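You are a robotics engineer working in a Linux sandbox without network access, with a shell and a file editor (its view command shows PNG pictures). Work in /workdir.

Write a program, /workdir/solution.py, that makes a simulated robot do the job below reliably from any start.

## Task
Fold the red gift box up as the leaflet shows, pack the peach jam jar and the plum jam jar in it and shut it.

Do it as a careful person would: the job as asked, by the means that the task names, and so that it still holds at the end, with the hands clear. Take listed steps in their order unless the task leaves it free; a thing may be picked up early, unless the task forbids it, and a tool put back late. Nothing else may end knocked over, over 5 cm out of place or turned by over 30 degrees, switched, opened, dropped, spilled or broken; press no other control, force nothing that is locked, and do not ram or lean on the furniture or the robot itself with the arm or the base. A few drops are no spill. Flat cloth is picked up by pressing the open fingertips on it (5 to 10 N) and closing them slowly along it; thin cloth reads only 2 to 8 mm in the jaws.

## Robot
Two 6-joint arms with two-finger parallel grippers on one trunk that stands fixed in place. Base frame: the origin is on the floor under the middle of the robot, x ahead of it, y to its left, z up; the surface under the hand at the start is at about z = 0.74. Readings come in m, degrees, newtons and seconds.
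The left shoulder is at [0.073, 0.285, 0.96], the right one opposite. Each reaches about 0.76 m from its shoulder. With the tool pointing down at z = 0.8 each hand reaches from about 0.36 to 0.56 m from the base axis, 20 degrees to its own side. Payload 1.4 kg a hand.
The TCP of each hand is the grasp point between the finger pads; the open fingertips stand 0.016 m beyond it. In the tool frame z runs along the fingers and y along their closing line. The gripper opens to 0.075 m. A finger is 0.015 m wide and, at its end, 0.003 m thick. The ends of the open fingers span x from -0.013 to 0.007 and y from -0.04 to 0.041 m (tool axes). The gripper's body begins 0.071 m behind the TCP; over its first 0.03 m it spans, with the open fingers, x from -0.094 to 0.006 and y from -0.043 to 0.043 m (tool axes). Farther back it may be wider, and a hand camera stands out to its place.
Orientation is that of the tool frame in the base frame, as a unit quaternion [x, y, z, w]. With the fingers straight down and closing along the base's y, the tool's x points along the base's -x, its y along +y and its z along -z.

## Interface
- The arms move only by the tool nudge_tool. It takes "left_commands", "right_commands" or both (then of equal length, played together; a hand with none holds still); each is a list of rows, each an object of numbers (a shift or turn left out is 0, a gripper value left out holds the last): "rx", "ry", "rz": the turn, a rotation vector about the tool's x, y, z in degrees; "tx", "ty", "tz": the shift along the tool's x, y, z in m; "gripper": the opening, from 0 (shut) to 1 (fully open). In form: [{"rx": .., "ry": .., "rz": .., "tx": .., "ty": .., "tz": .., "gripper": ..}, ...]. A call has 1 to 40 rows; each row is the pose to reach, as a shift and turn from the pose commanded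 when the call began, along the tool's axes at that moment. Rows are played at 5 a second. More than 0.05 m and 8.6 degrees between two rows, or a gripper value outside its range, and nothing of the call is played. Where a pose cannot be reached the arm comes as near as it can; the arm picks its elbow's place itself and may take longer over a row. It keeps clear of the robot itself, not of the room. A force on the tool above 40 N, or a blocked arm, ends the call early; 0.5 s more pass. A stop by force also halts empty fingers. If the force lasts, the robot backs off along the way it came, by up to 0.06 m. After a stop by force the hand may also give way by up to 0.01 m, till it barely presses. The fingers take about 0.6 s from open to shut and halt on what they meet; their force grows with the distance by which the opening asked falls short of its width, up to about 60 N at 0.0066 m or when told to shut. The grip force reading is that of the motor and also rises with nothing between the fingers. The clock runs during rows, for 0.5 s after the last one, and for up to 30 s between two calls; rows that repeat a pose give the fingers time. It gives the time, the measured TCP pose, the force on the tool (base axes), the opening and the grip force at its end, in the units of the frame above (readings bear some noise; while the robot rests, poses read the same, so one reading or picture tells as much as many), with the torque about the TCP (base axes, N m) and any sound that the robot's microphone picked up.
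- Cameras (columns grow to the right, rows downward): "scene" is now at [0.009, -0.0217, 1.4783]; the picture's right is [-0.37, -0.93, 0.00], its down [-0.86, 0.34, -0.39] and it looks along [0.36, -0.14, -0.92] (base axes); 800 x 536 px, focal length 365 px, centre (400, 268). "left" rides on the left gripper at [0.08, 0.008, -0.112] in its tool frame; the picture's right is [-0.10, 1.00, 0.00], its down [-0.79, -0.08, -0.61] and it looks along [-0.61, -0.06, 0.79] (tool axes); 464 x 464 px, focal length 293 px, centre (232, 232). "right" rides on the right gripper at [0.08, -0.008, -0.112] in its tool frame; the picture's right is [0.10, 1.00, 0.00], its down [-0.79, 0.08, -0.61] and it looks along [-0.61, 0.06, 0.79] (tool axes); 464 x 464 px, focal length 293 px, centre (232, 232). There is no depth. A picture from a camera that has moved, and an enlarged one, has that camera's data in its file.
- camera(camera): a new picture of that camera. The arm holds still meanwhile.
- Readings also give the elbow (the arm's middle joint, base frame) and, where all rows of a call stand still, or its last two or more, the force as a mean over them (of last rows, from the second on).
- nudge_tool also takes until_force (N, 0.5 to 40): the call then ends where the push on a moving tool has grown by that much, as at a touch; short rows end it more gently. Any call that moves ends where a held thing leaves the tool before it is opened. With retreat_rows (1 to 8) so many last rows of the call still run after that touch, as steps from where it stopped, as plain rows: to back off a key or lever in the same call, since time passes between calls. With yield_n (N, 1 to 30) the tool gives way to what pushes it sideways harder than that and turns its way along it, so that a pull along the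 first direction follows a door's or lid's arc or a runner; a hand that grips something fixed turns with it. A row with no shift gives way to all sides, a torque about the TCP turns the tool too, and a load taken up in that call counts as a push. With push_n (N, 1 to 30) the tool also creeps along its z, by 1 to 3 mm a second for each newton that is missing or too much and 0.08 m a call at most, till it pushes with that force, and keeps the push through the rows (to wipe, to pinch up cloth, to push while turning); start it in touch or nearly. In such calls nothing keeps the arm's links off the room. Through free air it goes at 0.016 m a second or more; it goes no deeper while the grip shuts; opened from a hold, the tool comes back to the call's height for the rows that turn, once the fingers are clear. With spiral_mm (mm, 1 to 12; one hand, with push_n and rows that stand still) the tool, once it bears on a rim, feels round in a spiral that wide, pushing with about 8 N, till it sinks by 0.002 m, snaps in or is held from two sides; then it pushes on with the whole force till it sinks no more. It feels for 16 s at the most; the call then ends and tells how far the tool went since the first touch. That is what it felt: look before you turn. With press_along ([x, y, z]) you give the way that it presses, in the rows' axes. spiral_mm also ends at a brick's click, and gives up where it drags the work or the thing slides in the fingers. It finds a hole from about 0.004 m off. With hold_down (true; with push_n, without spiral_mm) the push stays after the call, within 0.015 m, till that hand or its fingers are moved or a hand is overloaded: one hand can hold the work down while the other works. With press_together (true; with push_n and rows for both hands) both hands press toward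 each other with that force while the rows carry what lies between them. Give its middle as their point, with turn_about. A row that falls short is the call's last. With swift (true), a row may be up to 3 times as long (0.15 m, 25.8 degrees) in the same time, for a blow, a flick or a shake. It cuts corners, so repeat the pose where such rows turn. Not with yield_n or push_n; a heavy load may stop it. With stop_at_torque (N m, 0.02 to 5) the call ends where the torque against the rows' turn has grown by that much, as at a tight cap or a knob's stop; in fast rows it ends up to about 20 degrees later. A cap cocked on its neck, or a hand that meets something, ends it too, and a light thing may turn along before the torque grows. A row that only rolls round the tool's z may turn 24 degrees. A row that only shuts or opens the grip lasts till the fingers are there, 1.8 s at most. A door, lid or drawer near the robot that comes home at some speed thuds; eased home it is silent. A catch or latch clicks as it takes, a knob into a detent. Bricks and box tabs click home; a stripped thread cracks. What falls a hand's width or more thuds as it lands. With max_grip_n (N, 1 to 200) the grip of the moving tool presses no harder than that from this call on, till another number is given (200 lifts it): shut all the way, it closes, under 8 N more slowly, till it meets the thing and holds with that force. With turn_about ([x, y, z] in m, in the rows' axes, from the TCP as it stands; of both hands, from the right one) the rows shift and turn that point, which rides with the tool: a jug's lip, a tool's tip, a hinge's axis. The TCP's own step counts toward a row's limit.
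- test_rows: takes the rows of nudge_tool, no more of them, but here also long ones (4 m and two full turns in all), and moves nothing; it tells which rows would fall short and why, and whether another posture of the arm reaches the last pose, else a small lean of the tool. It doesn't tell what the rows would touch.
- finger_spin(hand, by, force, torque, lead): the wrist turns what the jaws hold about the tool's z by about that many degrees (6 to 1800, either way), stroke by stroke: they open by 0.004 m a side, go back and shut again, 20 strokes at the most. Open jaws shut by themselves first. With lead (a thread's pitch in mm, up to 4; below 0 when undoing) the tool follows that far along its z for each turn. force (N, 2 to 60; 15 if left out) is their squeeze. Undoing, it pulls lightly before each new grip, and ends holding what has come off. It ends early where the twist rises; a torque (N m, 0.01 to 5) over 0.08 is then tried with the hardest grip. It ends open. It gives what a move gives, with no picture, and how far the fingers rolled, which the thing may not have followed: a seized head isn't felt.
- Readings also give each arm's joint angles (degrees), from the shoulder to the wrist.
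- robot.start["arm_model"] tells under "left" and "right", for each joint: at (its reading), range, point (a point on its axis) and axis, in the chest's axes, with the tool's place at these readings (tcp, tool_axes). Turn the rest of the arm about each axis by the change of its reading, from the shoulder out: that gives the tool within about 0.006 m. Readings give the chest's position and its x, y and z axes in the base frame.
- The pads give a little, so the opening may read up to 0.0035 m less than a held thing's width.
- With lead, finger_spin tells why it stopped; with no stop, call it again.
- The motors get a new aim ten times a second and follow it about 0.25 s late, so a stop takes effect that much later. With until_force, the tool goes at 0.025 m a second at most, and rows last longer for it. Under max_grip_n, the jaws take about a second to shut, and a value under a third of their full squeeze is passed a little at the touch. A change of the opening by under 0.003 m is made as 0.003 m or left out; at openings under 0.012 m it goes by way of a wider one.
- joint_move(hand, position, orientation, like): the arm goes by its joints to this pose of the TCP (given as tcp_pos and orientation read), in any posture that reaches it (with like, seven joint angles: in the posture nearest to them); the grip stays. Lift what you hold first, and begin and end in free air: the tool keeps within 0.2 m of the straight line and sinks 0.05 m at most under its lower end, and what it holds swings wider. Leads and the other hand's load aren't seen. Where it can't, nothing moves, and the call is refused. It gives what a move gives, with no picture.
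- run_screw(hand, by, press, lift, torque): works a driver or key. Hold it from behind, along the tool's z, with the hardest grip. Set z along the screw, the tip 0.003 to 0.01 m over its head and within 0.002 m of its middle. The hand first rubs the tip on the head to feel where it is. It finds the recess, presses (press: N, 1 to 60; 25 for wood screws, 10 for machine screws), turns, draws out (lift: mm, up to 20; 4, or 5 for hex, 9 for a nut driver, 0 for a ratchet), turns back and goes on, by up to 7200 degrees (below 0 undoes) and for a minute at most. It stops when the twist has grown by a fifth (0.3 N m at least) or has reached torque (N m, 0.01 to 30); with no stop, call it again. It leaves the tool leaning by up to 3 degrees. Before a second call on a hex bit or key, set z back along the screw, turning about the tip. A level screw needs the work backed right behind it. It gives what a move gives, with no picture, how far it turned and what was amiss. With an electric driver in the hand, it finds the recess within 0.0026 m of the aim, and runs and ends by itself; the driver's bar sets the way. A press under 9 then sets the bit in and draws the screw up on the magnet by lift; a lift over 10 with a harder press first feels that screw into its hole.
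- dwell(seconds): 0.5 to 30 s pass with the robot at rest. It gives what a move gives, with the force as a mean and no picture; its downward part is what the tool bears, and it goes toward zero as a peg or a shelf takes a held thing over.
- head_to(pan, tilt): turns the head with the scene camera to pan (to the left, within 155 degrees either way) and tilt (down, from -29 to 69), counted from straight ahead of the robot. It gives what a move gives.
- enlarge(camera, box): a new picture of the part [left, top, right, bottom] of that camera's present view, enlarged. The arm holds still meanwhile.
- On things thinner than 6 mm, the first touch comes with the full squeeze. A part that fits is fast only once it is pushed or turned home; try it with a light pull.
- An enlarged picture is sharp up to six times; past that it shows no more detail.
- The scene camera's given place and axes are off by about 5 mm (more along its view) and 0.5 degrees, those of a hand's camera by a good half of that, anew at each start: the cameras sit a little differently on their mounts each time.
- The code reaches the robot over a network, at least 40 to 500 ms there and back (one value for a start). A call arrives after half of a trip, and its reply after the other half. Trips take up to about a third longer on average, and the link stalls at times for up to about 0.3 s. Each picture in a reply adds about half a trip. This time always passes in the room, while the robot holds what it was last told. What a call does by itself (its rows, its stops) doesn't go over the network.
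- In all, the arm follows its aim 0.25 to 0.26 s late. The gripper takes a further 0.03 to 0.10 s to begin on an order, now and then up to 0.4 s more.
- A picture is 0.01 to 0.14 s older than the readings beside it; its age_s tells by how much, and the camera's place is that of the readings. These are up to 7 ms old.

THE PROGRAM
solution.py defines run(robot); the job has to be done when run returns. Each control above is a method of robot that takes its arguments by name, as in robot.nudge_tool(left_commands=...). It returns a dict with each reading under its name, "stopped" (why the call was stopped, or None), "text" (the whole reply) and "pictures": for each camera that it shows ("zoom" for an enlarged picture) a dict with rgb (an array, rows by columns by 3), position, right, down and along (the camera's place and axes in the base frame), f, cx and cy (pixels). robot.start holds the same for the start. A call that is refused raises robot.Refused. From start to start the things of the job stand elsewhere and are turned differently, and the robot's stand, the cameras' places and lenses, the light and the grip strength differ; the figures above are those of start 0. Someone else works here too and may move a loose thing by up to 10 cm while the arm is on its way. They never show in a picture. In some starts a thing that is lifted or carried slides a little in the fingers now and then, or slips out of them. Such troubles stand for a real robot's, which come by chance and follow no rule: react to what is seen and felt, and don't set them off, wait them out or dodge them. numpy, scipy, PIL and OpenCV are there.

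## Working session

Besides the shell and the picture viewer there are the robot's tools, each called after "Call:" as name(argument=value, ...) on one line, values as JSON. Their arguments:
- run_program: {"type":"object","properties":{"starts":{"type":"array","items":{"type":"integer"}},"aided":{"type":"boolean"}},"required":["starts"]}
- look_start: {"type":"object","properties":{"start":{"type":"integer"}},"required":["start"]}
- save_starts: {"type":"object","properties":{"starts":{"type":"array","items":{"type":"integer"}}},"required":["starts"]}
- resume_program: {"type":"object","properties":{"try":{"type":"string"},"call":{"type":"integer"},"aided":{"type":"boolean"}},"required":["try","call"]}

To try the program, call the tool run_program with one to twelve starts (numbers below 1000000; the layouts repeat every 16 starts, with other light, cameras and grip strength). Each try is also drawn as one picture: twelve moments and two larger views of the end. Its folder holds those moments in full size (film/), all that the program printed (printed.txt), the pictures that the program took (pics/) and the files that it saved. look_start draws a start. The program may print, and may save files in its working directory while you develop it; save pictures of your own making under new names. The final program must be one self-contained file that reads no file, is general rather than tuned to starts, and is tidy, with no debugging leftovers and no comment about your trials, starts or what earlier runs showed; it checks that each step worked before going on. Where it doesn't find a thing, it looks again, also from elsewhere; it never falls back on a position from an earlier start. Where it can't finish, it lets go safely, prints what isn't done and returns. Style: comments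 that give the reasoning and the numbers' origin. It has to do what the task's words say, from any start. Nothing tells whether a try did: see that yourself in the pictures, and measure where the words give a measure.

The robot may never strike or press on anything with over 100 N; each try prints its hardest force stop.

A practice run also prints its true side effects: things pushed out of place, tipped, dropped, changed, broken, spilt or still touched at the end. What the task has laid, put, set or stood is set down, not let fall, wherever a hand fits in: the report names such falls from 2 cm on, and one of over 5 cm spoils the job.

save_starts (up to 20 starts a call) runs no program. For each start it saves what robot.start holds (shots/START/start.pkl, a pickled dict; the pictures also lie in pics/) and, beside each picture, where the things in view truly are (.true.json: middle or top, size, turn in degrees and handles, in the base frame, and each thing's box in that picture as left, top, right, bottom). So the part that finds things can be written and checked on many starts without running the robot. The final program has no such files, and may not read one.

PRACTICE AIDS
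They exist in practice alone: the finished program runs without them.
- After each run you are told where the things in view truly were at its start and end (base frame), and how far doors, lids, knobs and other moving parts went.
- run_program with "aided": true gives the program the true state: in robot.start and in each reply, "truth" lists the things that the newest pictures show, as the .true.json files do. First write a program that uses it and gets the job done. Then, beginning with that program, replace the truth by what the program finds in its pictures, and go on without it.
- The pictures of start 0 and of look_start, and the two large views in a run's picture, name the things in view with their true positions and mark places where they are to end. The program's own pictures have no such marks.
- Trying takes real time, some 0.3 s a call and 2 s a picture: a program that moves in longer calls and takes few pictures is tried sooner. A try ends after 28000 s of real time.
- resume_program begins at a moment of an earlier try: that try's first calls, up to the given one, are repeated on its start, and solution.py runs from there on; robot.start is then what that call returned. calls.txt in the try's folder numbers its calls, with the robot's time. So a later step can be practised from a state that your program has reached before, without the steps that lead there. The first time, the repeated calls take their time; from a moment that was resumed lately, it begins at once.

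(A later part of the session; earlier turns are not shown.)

```bash
cd /workdir; sed -n 1,340p dev/steps.py
```

```text
# ---------------------------------------------------------------- ways of touching the card

def heel(R, opening=0.0):
    """How far the lowest corner of the fingertips (11 by 3 mm each) lies below their middle."""
    return 5.5 * abs(R[2, 0]) + (3 + opening / 2) * abs(R[2, 1])


def hands_along(direction):
    """Both hands, first the one on whose side this direction points."""
    return ('left', 'right') if direction[1] > 0 else ('right', 'left')


def stances(n):
    """Ways for a hand to press on the card while its wrist leaves room for the other one."""
    own = -Y * SIDE[n]
    out = [turn(Z, -a * SIDE[n]) @ own for a in (40, 10, -20)]
    return ([(leaning(o, o, 32), 40) for o in out] + [(leaning(-X, own, 30), 0)]
            + [(leaning(o, o, 20), 40) for o in out] + [(leaning(-X, own, 15), 0)])


def brace(b, n, spot, R, opening, force=16):
    """Pins the blank to the table."""
    rest = Pose(spot + Z * (CARD + heel(R, opening)), R, opening)
    b.travel(n, rest.but(Z * 25))
    confirm(b)
    b.go(n, [rest.but(Z * 5), rest.but(-Z, force=-2 * Z), rest.but(force=-force * Z)], step=6)
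    show(b, n, 'brace')


def unbrace(b, n):
    free = b.arms[n].aim.but(force=(0, 0, 0))
    b.go(n, [free, free.but(Z * 30)], step=25)


def braced(b, n, poses, **options):
    """Moves one hand while the bracing one resists 40 % of its level push.

    The table's friction takes the rest. Without that share the soft bracing arm would give way.
    """
    hold = b.arms[OTHER[n]].aim
    poses = [row[0] for row in b.arms[n].rows(poses, options.pop('step', 12), 7)]
    b.move({n: poses, OTHER[n]: [hold.but(force=hold.force * Z - 0.4 * p.force * (1, 1, 0)) for p in poses]},
           step=48, deg=8.4, **options)


def steadied(b, n, poses, share, **options):
    """Moves one hand while the other one, which has the work in its grip, resists that push."""
    hold = b.arms[OTHER[n]].aim
    poses = [row[0] for row in b.arms[n].rows(poses, 12, 7)]
    b.move({n: poses, OTHER[n]: [hold.but(force=-share * p.force, lever=p.p - hold.p) for p in poses]},
           step=48, deg=8.4, **options)


def crease_moment(name, angle):
    """N mm to bend a crease: it yields at 13 degrees, with 1.15 for each mm of its length."""
    return 1.15 * np.ptp(OUTLINE[PANEL[name]] @ AXIS[PANEL[name]][:2]) * min(angle / 13, 1)


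def swung(axis, angle):
    """The directions along a panel, away from its crease, and of its inner face."""
    along = cross(Z, axis) * cosd(angle) + Z * sind(angle)
    return along, cross(axis, along)


def lift_edge(b, n, name, crease, width, camera, pitch, push):
    """Raises a flat panel by friction on its edge, far enough for the crease to keep a gap.

    One pad, down on the table, pushes the edge toward the crease and carries it up some 30 degrees.
    A lean of 10 degrees keeps the other finger above the card.
    """
    axis = b.box.R @ AXIS[PANEL[name]]
    out = cross(Z, axis)
    R = turn(axis, -10) @ leaning(camera, camera, pitch)
    pad = R[:, 1] * np.sign(R[:, 1] @ out) * 20

    def at(angle, gap=0.0, up=0.0, push=0.0, down=0.0):
        along, inward = swung(axis, angle)
        force = inward * crease_moment(name, angle) / width * (push > 0) - along * push - Z * down
        return Pose(crease + along * width + out * gap + Z * (heel(R) + up) - pad, R, 40, force)

    b.travel(n, at(0, 7, 20))
    b.go(n, [at(0, 7, 4)] + [at(0, 7, -1, down=1.5)] * 2, step=5)
    felt = np.clip(b.arms[n].p[2] - at(0).p[2], -3, 5)
    braced(b, n, [at(0, 0, felt, f, 2) for f in np.linspace(1, push, 8)] + [at(0, 0, felt, push, 1)]
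           + [at(a, 0, felt, push) for a in range(0, 39, 2)] + [at(38, 0, felt, push)])
    show(b, n, 'lifted')
    braced(b, n, [at(a, 0, felt, f) for a, f in zip((30, 22, 16, 14), np.linspace(push, 0, 5)[1:])] + [at(14, 10, 12)])
    show(b, n, 'let go')


def fold_over(b, n, name, crease, width, camera, pitch, most, press):
    """Wedges the shut fingers under a raised edge and folds the panel right over.

    The fingers lean 30 degrees all the way: first their back carries the edge, pushing it toward
    the crease so that it cannot slide off; from 60 degrees on their tip pushes the panel's face.
    """
    box, axis = b.box, b.box.R @ AXIS[PANEL[name]]
    R = turn(axis, -30) @ leaning(camera, camera, pitch)
    ahead = turn(axis, -30) @ -Z
    under = cross(axis, ahead)

    def at(angle, gap=0.0, force=0.0):
        along, inward = swung(axis, angle)
        edge = crease + Z * CARD / 2 + along * width - inward * CARD / 2
        if angle < 60:
            p = edge + ahead * 16 + under * (4.6 + gap)
        else:
            p = edge - along * 16 - inward * (gap + 3 * abs(inward @ under))
        p[2] = max(p[2], TABLE + heel(R))
        return Pose(p, R, 0, force * (inward - along * np.interp(angle, (25, 60, 110), (1.2, 0.25, 0))),
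                    box.folded({name: angle}))

    start = max(box[name], 8)
    b.travel(n, at(start, 14).but(Z * 25))
    b.go(n, [at(start, 14), at(start), at(start, force=1.5)], step=8)
    bend = crease_moment(name, 90) / (width - 12)
    braced(b, n, [at(a, 0, np.interp(a, (0, 13, 130, most), (0, bend, bend, press * 0.7)))
                  for a in np.arange(start + 4, most, 6)] + [at(most, 0, press)] * 3)
    show(b, n, 'flat')
    rest = rest_angle(most)
    back = [at(a, 0, bend * (a - rest) / (most - rest)) for a in np.arange(most - 10, rest, -12)]
    braced(b, n, back + [at(rest, 6), at(rest, 12).but(Z * 30, box=box.folded({name: rest}))])
    show(b, n, 'rest')


def astride(box, name, u, v, side, pitch):
    """The fingertips at a point of a standing panel, one on each face, the wrist leaning along it."""
    camera = side * cross(Z, level(box.axes(name)[:, 2]))
    return Pose(box.at(u, v, CARD / 2, name), leaning(camera, camera, pitch))


def pinch(b, n, pose, opening=30, depth=45, grip=50, alone=False):
    """Takes a panel by its faces. A box that the other hand doesn't hold may have been moved."""
    b.travel(n, pose.back(depth, opening))
    if alone:
        confirm(b)
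    b.go(n, [pose.but(opening=opening)], step=12)
    b.go(n, [pose] * 3, max_grip_n=grip)
    show(b, n, 'pinched')
    if not 0.8 < b.arms[n].width < 12:
        raise Failed('the %s hand missed the card' % n)
    b.arms[n].holding = pose


def unpinch(b, n, opening=26, back=50):
    held, b.arms[n].holding = b.arms[n].aim, None
    b.go(n, [held.but(force=held.force / 2)] + [held.back(0, opening)] * 3 + [held.back(back, opening)],
         max_grip_n=200)


def carried(grip, before, after, force=(0, 0, 0), on='floor'):
    """The pose of a hand that holds a panel fast while the box goes from one state to another."""
    (R0, t0), (R1, t1) = ((box.axes(on), box.at(0, 0, 0, on)) for box in (before, after))
    Q = R1 @ R0.T
    return Pose(t1 + Q @ (grip.p - t0), Q @ grip.R, grip.opening, force, after)


# ---------------------------------------------------------------- moving things about

def fitted(b, box):
    """The box moved toward the robot as far as is needed to keep it off the leaflet."""
    over = max(box.corners()[:, 0].max() - (b.room - 10), 0)
    return box.placed(box.t[0] - over, box.t[1], box.yaw)


def lies_at(b, x, yaw):
    goal = fitted(b, b.box.placed(x, 0, yaw))
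    return np.linalg.norm(goal.t - b.box.t) < 25 and abs(wrap(yaw - b.box.yaw)) < 8


def slide(b, x, yaw):
    """Slides the box toward a place in front of the robot by a panel that stands, as far as one grip goes."""
    box, goal = b.box, fitted(b, b.box.placed(x, 0, yaw))
    change = np.array([*(goal.t - box.t)[:2], wrap(yaw - box.yaw)])

    def stroke(share, name, u, v, n, side, pitch):
        grip = astride(box, name, u, v, side, pitch)
        count = int(np.abs(change * share / (25, 25, 6)).max()) + 2
        states = [fitted(b, box.placed(*(np.array([*box.t[:2], box.yaw]) + change * f)))
                  for f in np.linspace(0, share, count + 1)[1:]]
        pinch(b, n, grip, alone=True)
        b.go(n, [carried(grip, box, state) for state in states], step=15, deg=4)
        show(b, n, 'slid')
        unpinch(b, n)
        b.park(n)

    handles = [('front', u, -100) for u in (45, -45) if box['front'] > 70]
    handles += [(side + ' back ear', 118 * s, 88) for side, s in SIDE.items()
                if box[side + ' back ear'] > 70 and not handles]
    b.first(stroke, [(share, *handle, n, side, pitch) for share in (1, 0.6, 0.3) for pitch in (0, 15, -15, 30)
                     for handle in handles for n in hands_along(box.at(*handle[1:], 0, handle[0])) for side in (1, -1)])
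    look(b)


def take_jar(b, n, name, R, height):
    """Grips a jar, after a last look at it with the hand's camera, and returns the grip's pose."""
    place = b.jars[name]
    b.travel(n, Pose(place + Z * height, R, 75).back(60))
    if not b.rehearsing:
        place, plain = spot_jar(hand_view(b, n)[0], name, place, 40)
        jarlog(b, name, place, plain)
        if plain < 0.3 or np.linalg.norm(place - b.jars[name]) > 15:
            raise Moved('the %s jar has been moved' % name)
    b.jars = {k: p for k, p in b.jars.items() if k != name}
    grip = Pose(place + Z * height, R, 0)
    b.go(n, [grip.back(45, 75), grip.but(opening=75)], step=12)
    b.go(n, [grip] * 3, max_grip_n=30)
    show(b, n, 'jar')
    if not b.rehearsing and abs(b.arms[n].width - 2 * JAR_RADIUS) > 5:
        raise Failed('the %s hand missed the %s jar' % (n, name))
    b.arms[n].holding = grip
    return grip


def leave_jar(b, n, down, opening, away):
    """Sets the jar down with a light push, so that it stands before the fingers open."""
    b.go(n, [down.but(Z * 8), down.but(Z * 4)] + [down.but(-Z, force=-2 * Z)] * 2, step=12)
    show(b, n, 'down')
    b.arms[n].holding = None
    b.go(n, [down.but(opening=opening)] * 3 + [down.but(away, opening)], step=15, max_grip_n=200)


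def shift_jar(b, name, n):
    """Sets a jar aside, carrying it just clear of the flat card."""
    goal = np.array([max(330, b.room - 420), -450 * SIDE[n], TABLE])

    def carry(heading, pitch):
        camera = turn(Z, heading) @ -X
        grip = take_jar(b, n, name, leaning(camera, camera, pitch), 12)
        down = grip.but((goal - grip.p) * (1, 1, 0))
        b.go(n, [grip.but(Z * 14), down.but(Z * 14)], step=15)
        leave_jar(b, n, down, 75, -60 * grip.R[:, 2])
        b.jars = {**b.jars, name: goal}
        b.park(n)

    b.first(carry, [(heading, pitch) for pitch in (0, 15, -15, 30) for heading in (0, 45, -45, 90, -90)])


# ---------------------------------------------------------------- the creases

def raise_panel(b, name, places, width, hold, push, most, press):
    """Lifts a flat panel's edge and folds it over, so that it springs back to upright.

    places are pairs of a point on the crease and a point for the other hand to press on.
    """
    axis = b.box.R @ AXIS[PANEL[name]]
    postures = [(s * axis, pitch) for pitch in (0, 8, -8, 16, -16, 24) for s in (1, -1)]

    def work(spot, anchor, n, R, opening):
        crease = b.box.at(*spot)
        brace(b, OTHER[n], b.box.at(*anchor), R, opening, hold)
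        if b.box[name] < 6:
            b.first(lambda *posture: lift_edge(b, n, name, crease, width, *posture, push), postures)
            b.box = b.box.folded({name: 10})
        b.first(lambda *posture: fold_over(b, n, name, crease, width, *posture, most, press), postures)
        unbrace(b, OTHER[n])
        b.park(n, OTHER[n])

    hands = hands_along(b.box.at(*places[0][0]) + cross(Z, axis) * width - b.box.at(*places[0][1]))
    b.first(work, [(*place, n, *stance) for n in hands for place in places for stance in stances(OTHER[n])])


def raise_back_ear(b, side):
    s, name = SIDE[side], side + ' back ear'
    push = min(6 + b.tries[raise_back_ear, side], 10)
    raise_panel(b, name, [((90 * s, 82), (u * s, 85)) for u in (-30, -70)], 52, 16, push, 174, 7)
    look(b, name)


def raise_front(b):
    """Folds the front wall over. Where the hands can't get at it, a back ear serves to turn the blank."""
    near = -np.sign(b.box.U[0])
    try:
        raise_panel(b, 'front', [((u * near, -56.5), (w * near, 20)) for u, w in ((25, 25), (50, 0))],
                    68, 19, 10.5, 166, 16)
    except Unfit:
        if b.arms['left'].aim.p[2] < 900 or b.arms['right'].aim.p[2] < 900:
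            raise
        if max(b.box[side + ' back ear'] for side in SIDE) > 70:
            return slide(b, max(360, b.room - 370), 0 if abs(b.box.yaw) < 90 else 180)
        try:
            return raise_back_ear(b, 'left')
        except Unfit:
            return raise_back_ear(b, 'right')
    # The floor has pushed the ears outward.
    b.box = b.box.folded({side + ' front ear': -34 for side in SIDE})
    look(b, 'front', 'left front ear', 'right front ear')


def turn_front_ear(b, side):
    """Creases a front ear in the air: it is pinched and rolled round its upright hinge."""
    s, name = SIDE[side], side + ' front ear'

    def roll(n, most, facing):
        start = b.box
        box = start.folded({'front': 90})   # the upright fingers draw the wall upright
        grip = astride(box, name, 135 * s, -98, facing * s, 0)
        rest = rest_angle(most) if most > 100 else box[name] + rest_angle(most - box[name])
        pinch(b, n, grip, 34)
        angles = [*np.arange(box[name], most, 7), most, most]
        b.go(n, [carried(grip, box, box.folded({name: a}), on=name) for a in angles], deg=8.3)
        show(b, n, 'rolled')
        b.go(n, [carried(grip, box, box.folded({name: a}), on=name) for a in [*np.arange(most, rest, -7), rest]], deg=8.3)
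        unbrace(b, OTHER[n])
        unpinch(b, n, 20)
        b.box = start.folded({name: rest})
        show(b, n, 'rest')

    def work(most, n, hold, R, opening):
        brace(b, OTHER[n], b.box.at(*hold), R, opening, 12)
        b.first(lambda facing: roll(n, most, facing), [(1,), (-1,)])
        b.park(n, OTHER[n])

    b.first(work, [(most, side, hold, *stance) for most in (170, 90, 60, 50, 40) if most > b.box[name] + 40
                   for hold in ((-60 * s, 90), (-60 * s, 170), (-150 * s, 0)) for stance in stances(OTHER[side])[:3]])
    look(b, name)


def raise_back(b, x):
    """Cranks the back wall up by its ears, hand over hand, and keeps hold of it.

    The wall cannot be folded over like the front one, since the lid hangs on it, so it would not
    stay up. A hand turns with its ear, up to a pitch of 50 degrees. The wall is left 2 degrees
    short of upright, so that the wings clear the side walls as these are rolled in.
    """

    def stage(n, pitch, holder):
        box, name = b.box, n + ' back ear'
        grip = astride(box.folded({name: 91}), name, 122 * SIDE[n], 96.5, SIDE[n], pitch)
        most = min(box['back'] + 50 - pitch, 88)
        pinch(b, n, grip, 28, alone=not holder)
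        if holder:
            b.go(n, [grip.but(force=-3 * Z)])
            unpinch(b, holder)
            b.park(holder)
        shift = np.clip(x - box.t[0], -60, 60)
        states = [box.placed(box.t[0] + shift * f, box.t[1], box.yaw).folded({'back': box['back'] + (most - box['back']) * f})
                  for f in np.linspace(0, 1, 12)]
```

```bash
cd /workdir; sed -n 341,670p dev/steps.py
```

```text
        b.go(n, [carried(grip, box, fitted(b, state), -6 * Z, 'back') for state in states])
        show(b, n, 'cranked %.0f' % most)

    n, holder = 'right', None
    for _ in range(5):
        b.first(stage, [(n, pitch, holder) for pitch in range(int(max(-16, b.box['back'] - 44)), 40, 4)])
        look(b, 'back')
        if b.box['back'] > 83:
            return n
        n, holder = OTHER[n], n
    raise Failed('the back wall would not come up')


def roll_side(b, n):
    """Rolls a side wall up and over the ears till its tabs click, and keeps hold of it.

    The other hand holds the box and tips it, so that the fingers get under the flat wall. One
    fingertip then raises the wall and leads the inner wall over the top and down, while the other
    finger keeps the outer wall from springing back. At last the jaws squeeze both together.
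    """
    s, m, box = SIDE[n], OTHER[n], b.box
    out, axis = box.U * s, -box.V * s
    hold = b.arms[m].aim

    def work(pitch, steep):
        def at(u, z, lean, opening, force=(0, 0, 0), angles=None):
            """The pose that has the inner finger's tip at this place."""
            late = np.interp(sum(angles[1:]), (130, 175), (0, 1)) if angles else 0
            R = turn(axis, -lean) @ leaning(-box.V, -box.V, pitch + (45 - pitch) * late)
            apart = R[:, 1] * np.sign(R[:, 1] @ out) * (opening / 2 + 1.5)
            state = box.folded(dict(zip((n + ' outer', n + ' top', n + ' inner'), angles))) if angles else None
            return Pose(box.at(u * s, 8 + 26 * late, z) + apart, R, opening, force, state)

        def leading(outer, over, lean, opening=None):
            """The inner fingertip on the inner wall, which is turned by over from the outer one."""
            angles = (outer, min(over, 90), max(over - 90, 0))
            state = box.folded(dict(zip((n + ' outer', n + ' top', n + ' inner'), angles)))
            face = state.axes(n + ' inner')[:, 2]
            reach = 42
            tip = state.at((168 + reach) * s, 8, 0, n + ' inner') - face * (1.5 + 5.5 * sind(pitch) * abs(face[2]))
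            u, _, z = box.R.T @ (tip - box.t) * (s, 1, 1)
            if opening is None:
                opening = max((96.3 - u) / cosd(lean) - 3, 0)
            force = np.interp(over, (10, 25), (1.2, 3))
            return at(u, z, lean, opening, face * force, angles)

        def wedging(outer):
            """The wall's free edge on the back of the shut fingers, 25 mm from their tips."""
            u = 93.3 + 141 * cosd(outer) - 25 * sind(steep) + 4.5 * cosd(steep)
            z = 141 * sind(outer) - 25 * cosd(steep) - 4.5 * sind(steep)
            return at(u, max(z, 7), steep, 0, -out * 1.0 + Z * 0.6, (outer, 0, 0))

        tipped = box.turned(turn(axis, 5.5), box.at(-93.3 * s, 0))
        b.go(m, [carried(hold, box, tipped, -3 * Z)], deg=2)
        b.travel(n, at(256, 30, steep, 0))
        b.go(n, [at(252, 7, steep, 0), at(220, 7, steep, 0), wedging(12).but(force=(0, 0, 0))], step=8)
        show(b, n, 'under')
        b.go(m, [carried(hold, box, box.folded({n + ' outer': 12}), -8 * Z)], deg=2)
        show(b, n, 'level')
        for part in ([wedging(a) for a in range(14, 90 - steep, 6)],
                     [leading(a, 8, 30, 0) for a in range(95 - steep, 91, 6)],
                     [leading(90, a, 28, np.interp(a, (10, 50), (0, 70))) for a in range(10, 51, 10)],
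                     [leading(90, a, 28, np.interp(a, (80, 100), (70, 56))) for a in range(60, 101, 10)],
                     [leading(90, a, np.interp(a, (100, 150), (28, 0))) for a in range(109, 131, 7)],
                     [leading(90, a, np.interp(a, (100, 150), (28, 0))) for a in range(137, 173, 7)]):
            b.go(n, part, step=10, max_grip_n=60)
            show(b, n, 'roll %s' % [round(part[-1].box[n + k]) for k in (' outer', ' top', ' inner')])
        clamp = at(88.4, 28, 0, 0, angles=(90, 90, 90))
        b.go(n, [clamp] * 5, max_grip_n=60)
        show(b, n, 'clamped')
        b.go(n, [clamp] * 4, max_grip_n=6)
        show(b, n, 'loose')
        press, clicks = box.V * 0.25 - Z, b.clicks
        for z, f, lever in ((6, 5, 20), (12, 6, 20), (14, 12, 70), (15, 18, 80), (16, 24, 80), (17, 28, 80)):
            b.go(n, [clamp.but(-Z * z, force=press * f, lever=-clamp.R[:, 2] * lever)] * 3, touch=PALM)
            show(b, n, 'press %d' % f)
            if f > 20 and (b.rehearsing or b.clicks >= clicks + 2):
                break
        b.go(n, [clamp.but(-Z * 12, lever=0)] * 2 + [clamp.but(-Z * 8, 14)] * 3, touch=PALM)
        b.go(n, [clamp.but(-Z * 8)] * 4, max_grip_n=60)
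        b.arms[n].holding = clamp
        b.box = b.box.folded({n + ' top': 81, n + ' inner': 99})
        show(b, n, 'held')

    b.first(work, [(pitch, steep) for pitch in (26, 30, 22, 35) for steep in (40, 32)])


def raise_walls(b):
    """Raises the back wall and rolls in the side walls, which lock the ears and so hold the box together."""
    standing = [n for n in SIDE if b.box[n + ' outer'] > 80]
    if standing:
        n = standing[0]
        pinch(b, n, astride(b.box, n + ' outer', 120 * SIDE[n], 30, SIDE[n], 45).but(-b.box.U * SIDE[n] * 3), 26, 80, 60, True)
    else:
        holder = raise_back(b, WORK_X - 5)
        n = OTHER[holder]
        roll_side(b, n)
        unpinch(b, holder)
        b.park(holder)
        look(b, 'back')
        checkpoint(b, 'side1')
    roll_side(b, OTHER[n])
    for n in SIDE:
        unpinch(b, n, 24, 80)
    b.park()
    look(b, 'left outer', 'right outer')


# ---------------------------------------------------------------- packing and shutting

def pack_jar(b, name, n):
    """Sets a jar into this hand's half of the box. The hand leans back from the standing lid."""
    s = SIDE[n]
    u = s * np.clip(62 + s * min(b.packed.values(), default=-31 * s), 31, 50)

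    def carry(pitch, heading):
        box, camera = b.box, turn(Z, heading * s) @ -X
        grip = take_jar(b, n, name, leaning(camera, camera, pitch), 15)
        confirm(b)
        down = Pose(box.at(u, 0, CARD + 15), leaning(-box.V, -box.V, pitch))
        beside = down.but(box.U * s * 150 - box.V * 30 + Z * 10)
        b.go(n, [grip.but(Z * 13), beside], step=20, deg=5)
        b.go(n, [beside.but(Z * 72), down.but(Z * 82), down.but(Z * 82)], step=18)
        show(b, n, 'above')
        confirm(b)
        leave_jar(b, n, down, 63, Z * 70 - box.V * 15)
        b.park(n)

    b.first(carry, [(pitch, heading) for pitch in (26, 32, 38) for heading in (0, -30, 30, -60)])
    look(b)


def on_face(box, name, u, v, R, opening, finger, force=0.0):
    """The pose that has one fingertip, the one toward finger, on a panel's outer face."""
    face = box.axes(name)[:, 2]
    tip = box.at(u, v, 0, name) - face * (5.5 * abs(R[:, 0] @ face) + 1.5 * abs(R[:, 1] @ face))
    return Pose(tip - R[:, 1] * np.sign(R[:, 1] @ finger) * (opening / 2 + 1.5), R, opening, face * force, box)


def fork(box, name, u, v, R, margin, force):
    """One fingertip pushes a flap of the lid; the other one stays a margin behind the lid."""
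    inward = box.axes('lid')[:, 2]
    shut = on_face(box, name, u, v, R, 0, inward)
    opening = max(((shut.p - box.at(0, 180, 0, 'lid')) @ inward + margin) / abs(R[:, 1] @ inward), 0)
    pose = on_face(box, name, u, v, R, opening, inward, force)
    return pose.but(force=pose.force - inward * min(pose.force @ inward, 0) * (margin < 3), box=box)


def from_side(box, n, steep, facing):
    """Tool axes for a hand that lies in the lid's plane and points inward and toward its hinge."""
    out, up, inward = (box.axes('lid') * (SIDE[n], 1, 1)).T
    ahead, closing = -out * cosd(steep) - up * sind(steep), inward * facing * SIDE[n]
    return np.c_[cross(closing, ahead), closing, ahead]


def fold_wing(b, n, steep, facing):
    """Leads a wing round its crease and clamps it flat on the lid."""
    s, name, box = SIDE[n], n + ' wing', b.box
    R, inward = from_side(box, n, steep, facing), box.axes('lid')[:, 2]

    def at(angle, force=2.6):
        pose = fork(box.folded({name: angle}), name, 127 * s, 190, R, np.interp(angle, (105, 135), (16, 0)), force)
        return pose.but(inward * np.interp(angle, (0, 20, 90, 135), (0, 5, 5, 0)), box=pose.box)

    start = at(box[name], 0)
    b.travel(n, start.but(-inward * 16).back(45))
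    b.go(n, [start.but(-inward * 16), start.but(-inward * 3)], step=12)
    for part in np.array_split(np.arange(box[name] + 5, 165, 6), 6):
        steadied(b, n, [at(a) for a in part], 0.8, max_grip_n=50)
        show(b, n, 'wing %.0f' % part[-1])
    steadied(b, n, [Pose(box.at(40 * s, 190, 5, 'lid'), R, 0, box=box.folded({name: 172}))] * 4, 0)
    show(b, n, 'wing flat')


def lower_lid(b, angle, names):
    box = b.box
    states = [box.folded({'lid': a}) for a in np.linspace(box['lid'], angle, int((angle - box['lid']) / 4) + 2)[1:]]
    b.move({n: [carried(b.arms[n].aim, box, state, b.arms[n].aim.force, 'lid') for state in states] for n in names})


def free_wing(b, n):
    """Draws a hand out sideways; the wing springs into the box."""
    loose, out = b.arms[n].aim.but(opening=20, force=(0, 0, 0)), b.box.U * SIDE[n]
    b.go(n, [loose] * 2 + [loose.but(out * 75, box=b.box.folded({n + ' wing': 92}))], step=12, max_grip_n=200)
    show(b, n, 'wing free')


def shut_lid(b, n):
    m = OTHER[n]
    postures = [(steep, facing) for steep in (30, 40, 20, 50) for facing in (-1, 1)]

    def hold(*posture):
        pinch(b, m, Pose(b.box.at(66 * SIDE[m], 205, CARD / 2, 'lid'), from_side(b.box, m, *posture)), 36, 70, alone=True)

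    def first_wing(*posture):
        fold_wing(b, n, *posture)
        unpinch(b, m, 32, 85)
        b.first(second_wing, postures)

    def second_wing(*posture):
        fold_wing(b, m, *posture)
        lower_lid(b, 47, SIDE)
        show(b, n, 'lowered')
        free_wing(b, m)
        b.first(tuck, [(pitch, facing) for pitch in (15, 25, 0) for facing in (1, -1)])

    def tuck(pitch, facing):
        box, own = b.box, b.box.U * SIDE[m]
        R = turn(box.U, 18) @ leaning(own * facing, own, pitch)
        u = 42 * SIDE[m]

        def at(angle, force=4.6, margin=14):
            return fork(box.folded({'tuck': angle}), 'tuck', u, 273, R, margin, force)

        b.travel(m, at(0, 0).but(Z * 30))
        b.go(m, [at(0, 0).but(Z * 4)], step=10)
        for part in np.array_split(np.arange(6, 119, 7), 3):
            steadied(b, m, [at(a) for a in part], 1)
            show(b, m, 'tuck %.0f' % part[-1])
        steadied(b, m, [at(118, 6)] * 2, 1)
        show(b, m, 'tuck stop')
        steadied(b, m, [at(116, 6, 7), at(116, 5, 4)] + [at(116, 0, 2).but(force=R[:, 2] * 2)] * 2, 0.5)
        show(b, m, 'forked')
        b.go(n, [b.arms[n].aim.but(force=(0, 0, 0))])
        free_wing(b, n)
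        lower_lid(b, 65, [m])
        show(b, m, 'tuck in')
        b.go(m, [on_face(b.box.folded({'lid': a, 'tuck': 90 + (90 - a) * 0.7}), 'lid', u, 200, R, 66, box.V, f)
                 for a, f in ((66, 3), (68, 3), (72, 4), (77, 4), (82, 4), (86, 5), (90, 6), (90, 10), (90, 12), (90, 12))])
        show(b, m, 'pressed')
        b.go(m, [b.arms[m].aim] * 10)
        show(b, m, 'pressed')
        unbrace(b, m)
        show(b, m, 'left')
        b.park()

    b.first(hold, [(steep, facing) for steep in (45, 35) for facing in (-1, 1)])
    b.first(first_wing, postures)
    look(b, 'lid', 'tuck', 'left wing', 'right wing')


# ---------------------------------------------------------------- the whole job

WORK_X = 385   # the floor's middle, where both hands reach all panels
JARS = ('peach', 'plum')


def let_go(b, n):
    """Frees a hand from whatever it touches. A jar is first put back where it was taken."""
    arm = b.arms[n]
    grip, arm.holding = arm.holding, None
    if grip and arm.width > 40:
        b.go(n, [arm.aim.but(force=(0, 0, 0)), grip.but(Z * max(arm.p[2] - grip.p[2], 14))], touch=HAND)
        leave_jar(b, n, grip, 75, Z * 60)
    elif np.linalg.norm(arm.p - PARK[n].p) > 40:
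        loose = Pose(arm.p, arm.R, np.clip(arm.width + 20, 24, 75))
        b.first(lambda away: b.go(n, [loose] * 3 + [away], step=12, touch=HAND, max_grip_n=200),
                [(loose.back(80),), (loose.back(45).but(Z * 35),), (loose.but(Z * 70),), (loose.back(40),)])


def retreat(b):
    """Brings both hands clear of the work after a step has gone wrong."""
    for n in sorted(SIDE, key=lambda n: b.arms[n].holding is not None):
        for move in (let_go, Bot.park):
            try:
                move(b, n)
            except (Unfit, Failed, b.robot.Refused) as error:
                trouble(b, 'retreat', error)
    b.home()


def take_stock(b):
    """Finds the jars that are not in the box yet."""
    find_jars(b, [name for name in JARS if name not in b.packed])
    for name, place in b.jars.items():
        u, v, _ = b.box.R.T @ (place - b.box.t)
        if abs(u) < 65 and abs(v) < 35 and min(b.box[side + ' outer'] for side in SIDE) > 80:
            b.packed[name] = u
    b.jars = {name: place for name, place in b.jars.items() if name not in b.packed}


def next_step(b):
    """The first thing that is still to be done, and its arguments, judged from what has been seen."""
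    box, shots = b.box, min(len(arm.shots) for arm in b.arms.values())
    flat = [side for side in SIDE if box[side + ' outer'] < 80]
    hands = {name: hands_along(place - sum(b.jars.values()) / 2 * (len(b.jars) - 1))[0] for name, place in b.jars.items()}
    if not b.jars and box['lid'] > 85:
        return None
    if shots < 6:
        return calibrate, POSTURES, 20
    for name, place in b.jars.items():
        if flat and abs(place[1]) < 420:
            return shift_jar, name, hands[name]
    if box['front'] < 75:
        return raise_front,
    front_ears = [side for side in flat if box[side + ' front ear'] < 82]
    # With the leaflet near, the front wall is so close to the robot that each ear is turned away first.
    yaw = -90 + 45 * SIDE[front_ears[0]] if front_ears and b.room < 640 else -90
    if not lies_at(b, WORK_X, yaw):
        return slide, WORK_X, yaw
    if not b.tries[calibrate, POSTURES[1::2], 4]:
        return calibrate, POSTURES[1::2], 4
    if front_ears:
        return turn_front_ear, front_ears[0]
    for side in flat:
        if box[side + ' back ear'] < 82:
            return raise_back_ear, side
    if flat:
        return raise_walls,
    for name in b.jars:
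        return pack_jar, name, hands[name]
    return shut_lid, 'right'


def work(b):
    while True:
        take_stock(b)
        step = next_step(b)
        checkpoint(b, step)
        if step is None:
            return
        b.tries[step] += 1
        if b.tries[step] > 6:
            raise Failed('%s keeps failing' % step[0].__name__.replace('_', ' '))
        try:
            step[0](b, *step[1:])
        except (Unfit, Failed, Moved, b.robot.Refused) as error:
            trouble(b, step[0].__name__, error)
            retreat(b)
            look(b, *list(PANEL)[1:])
```

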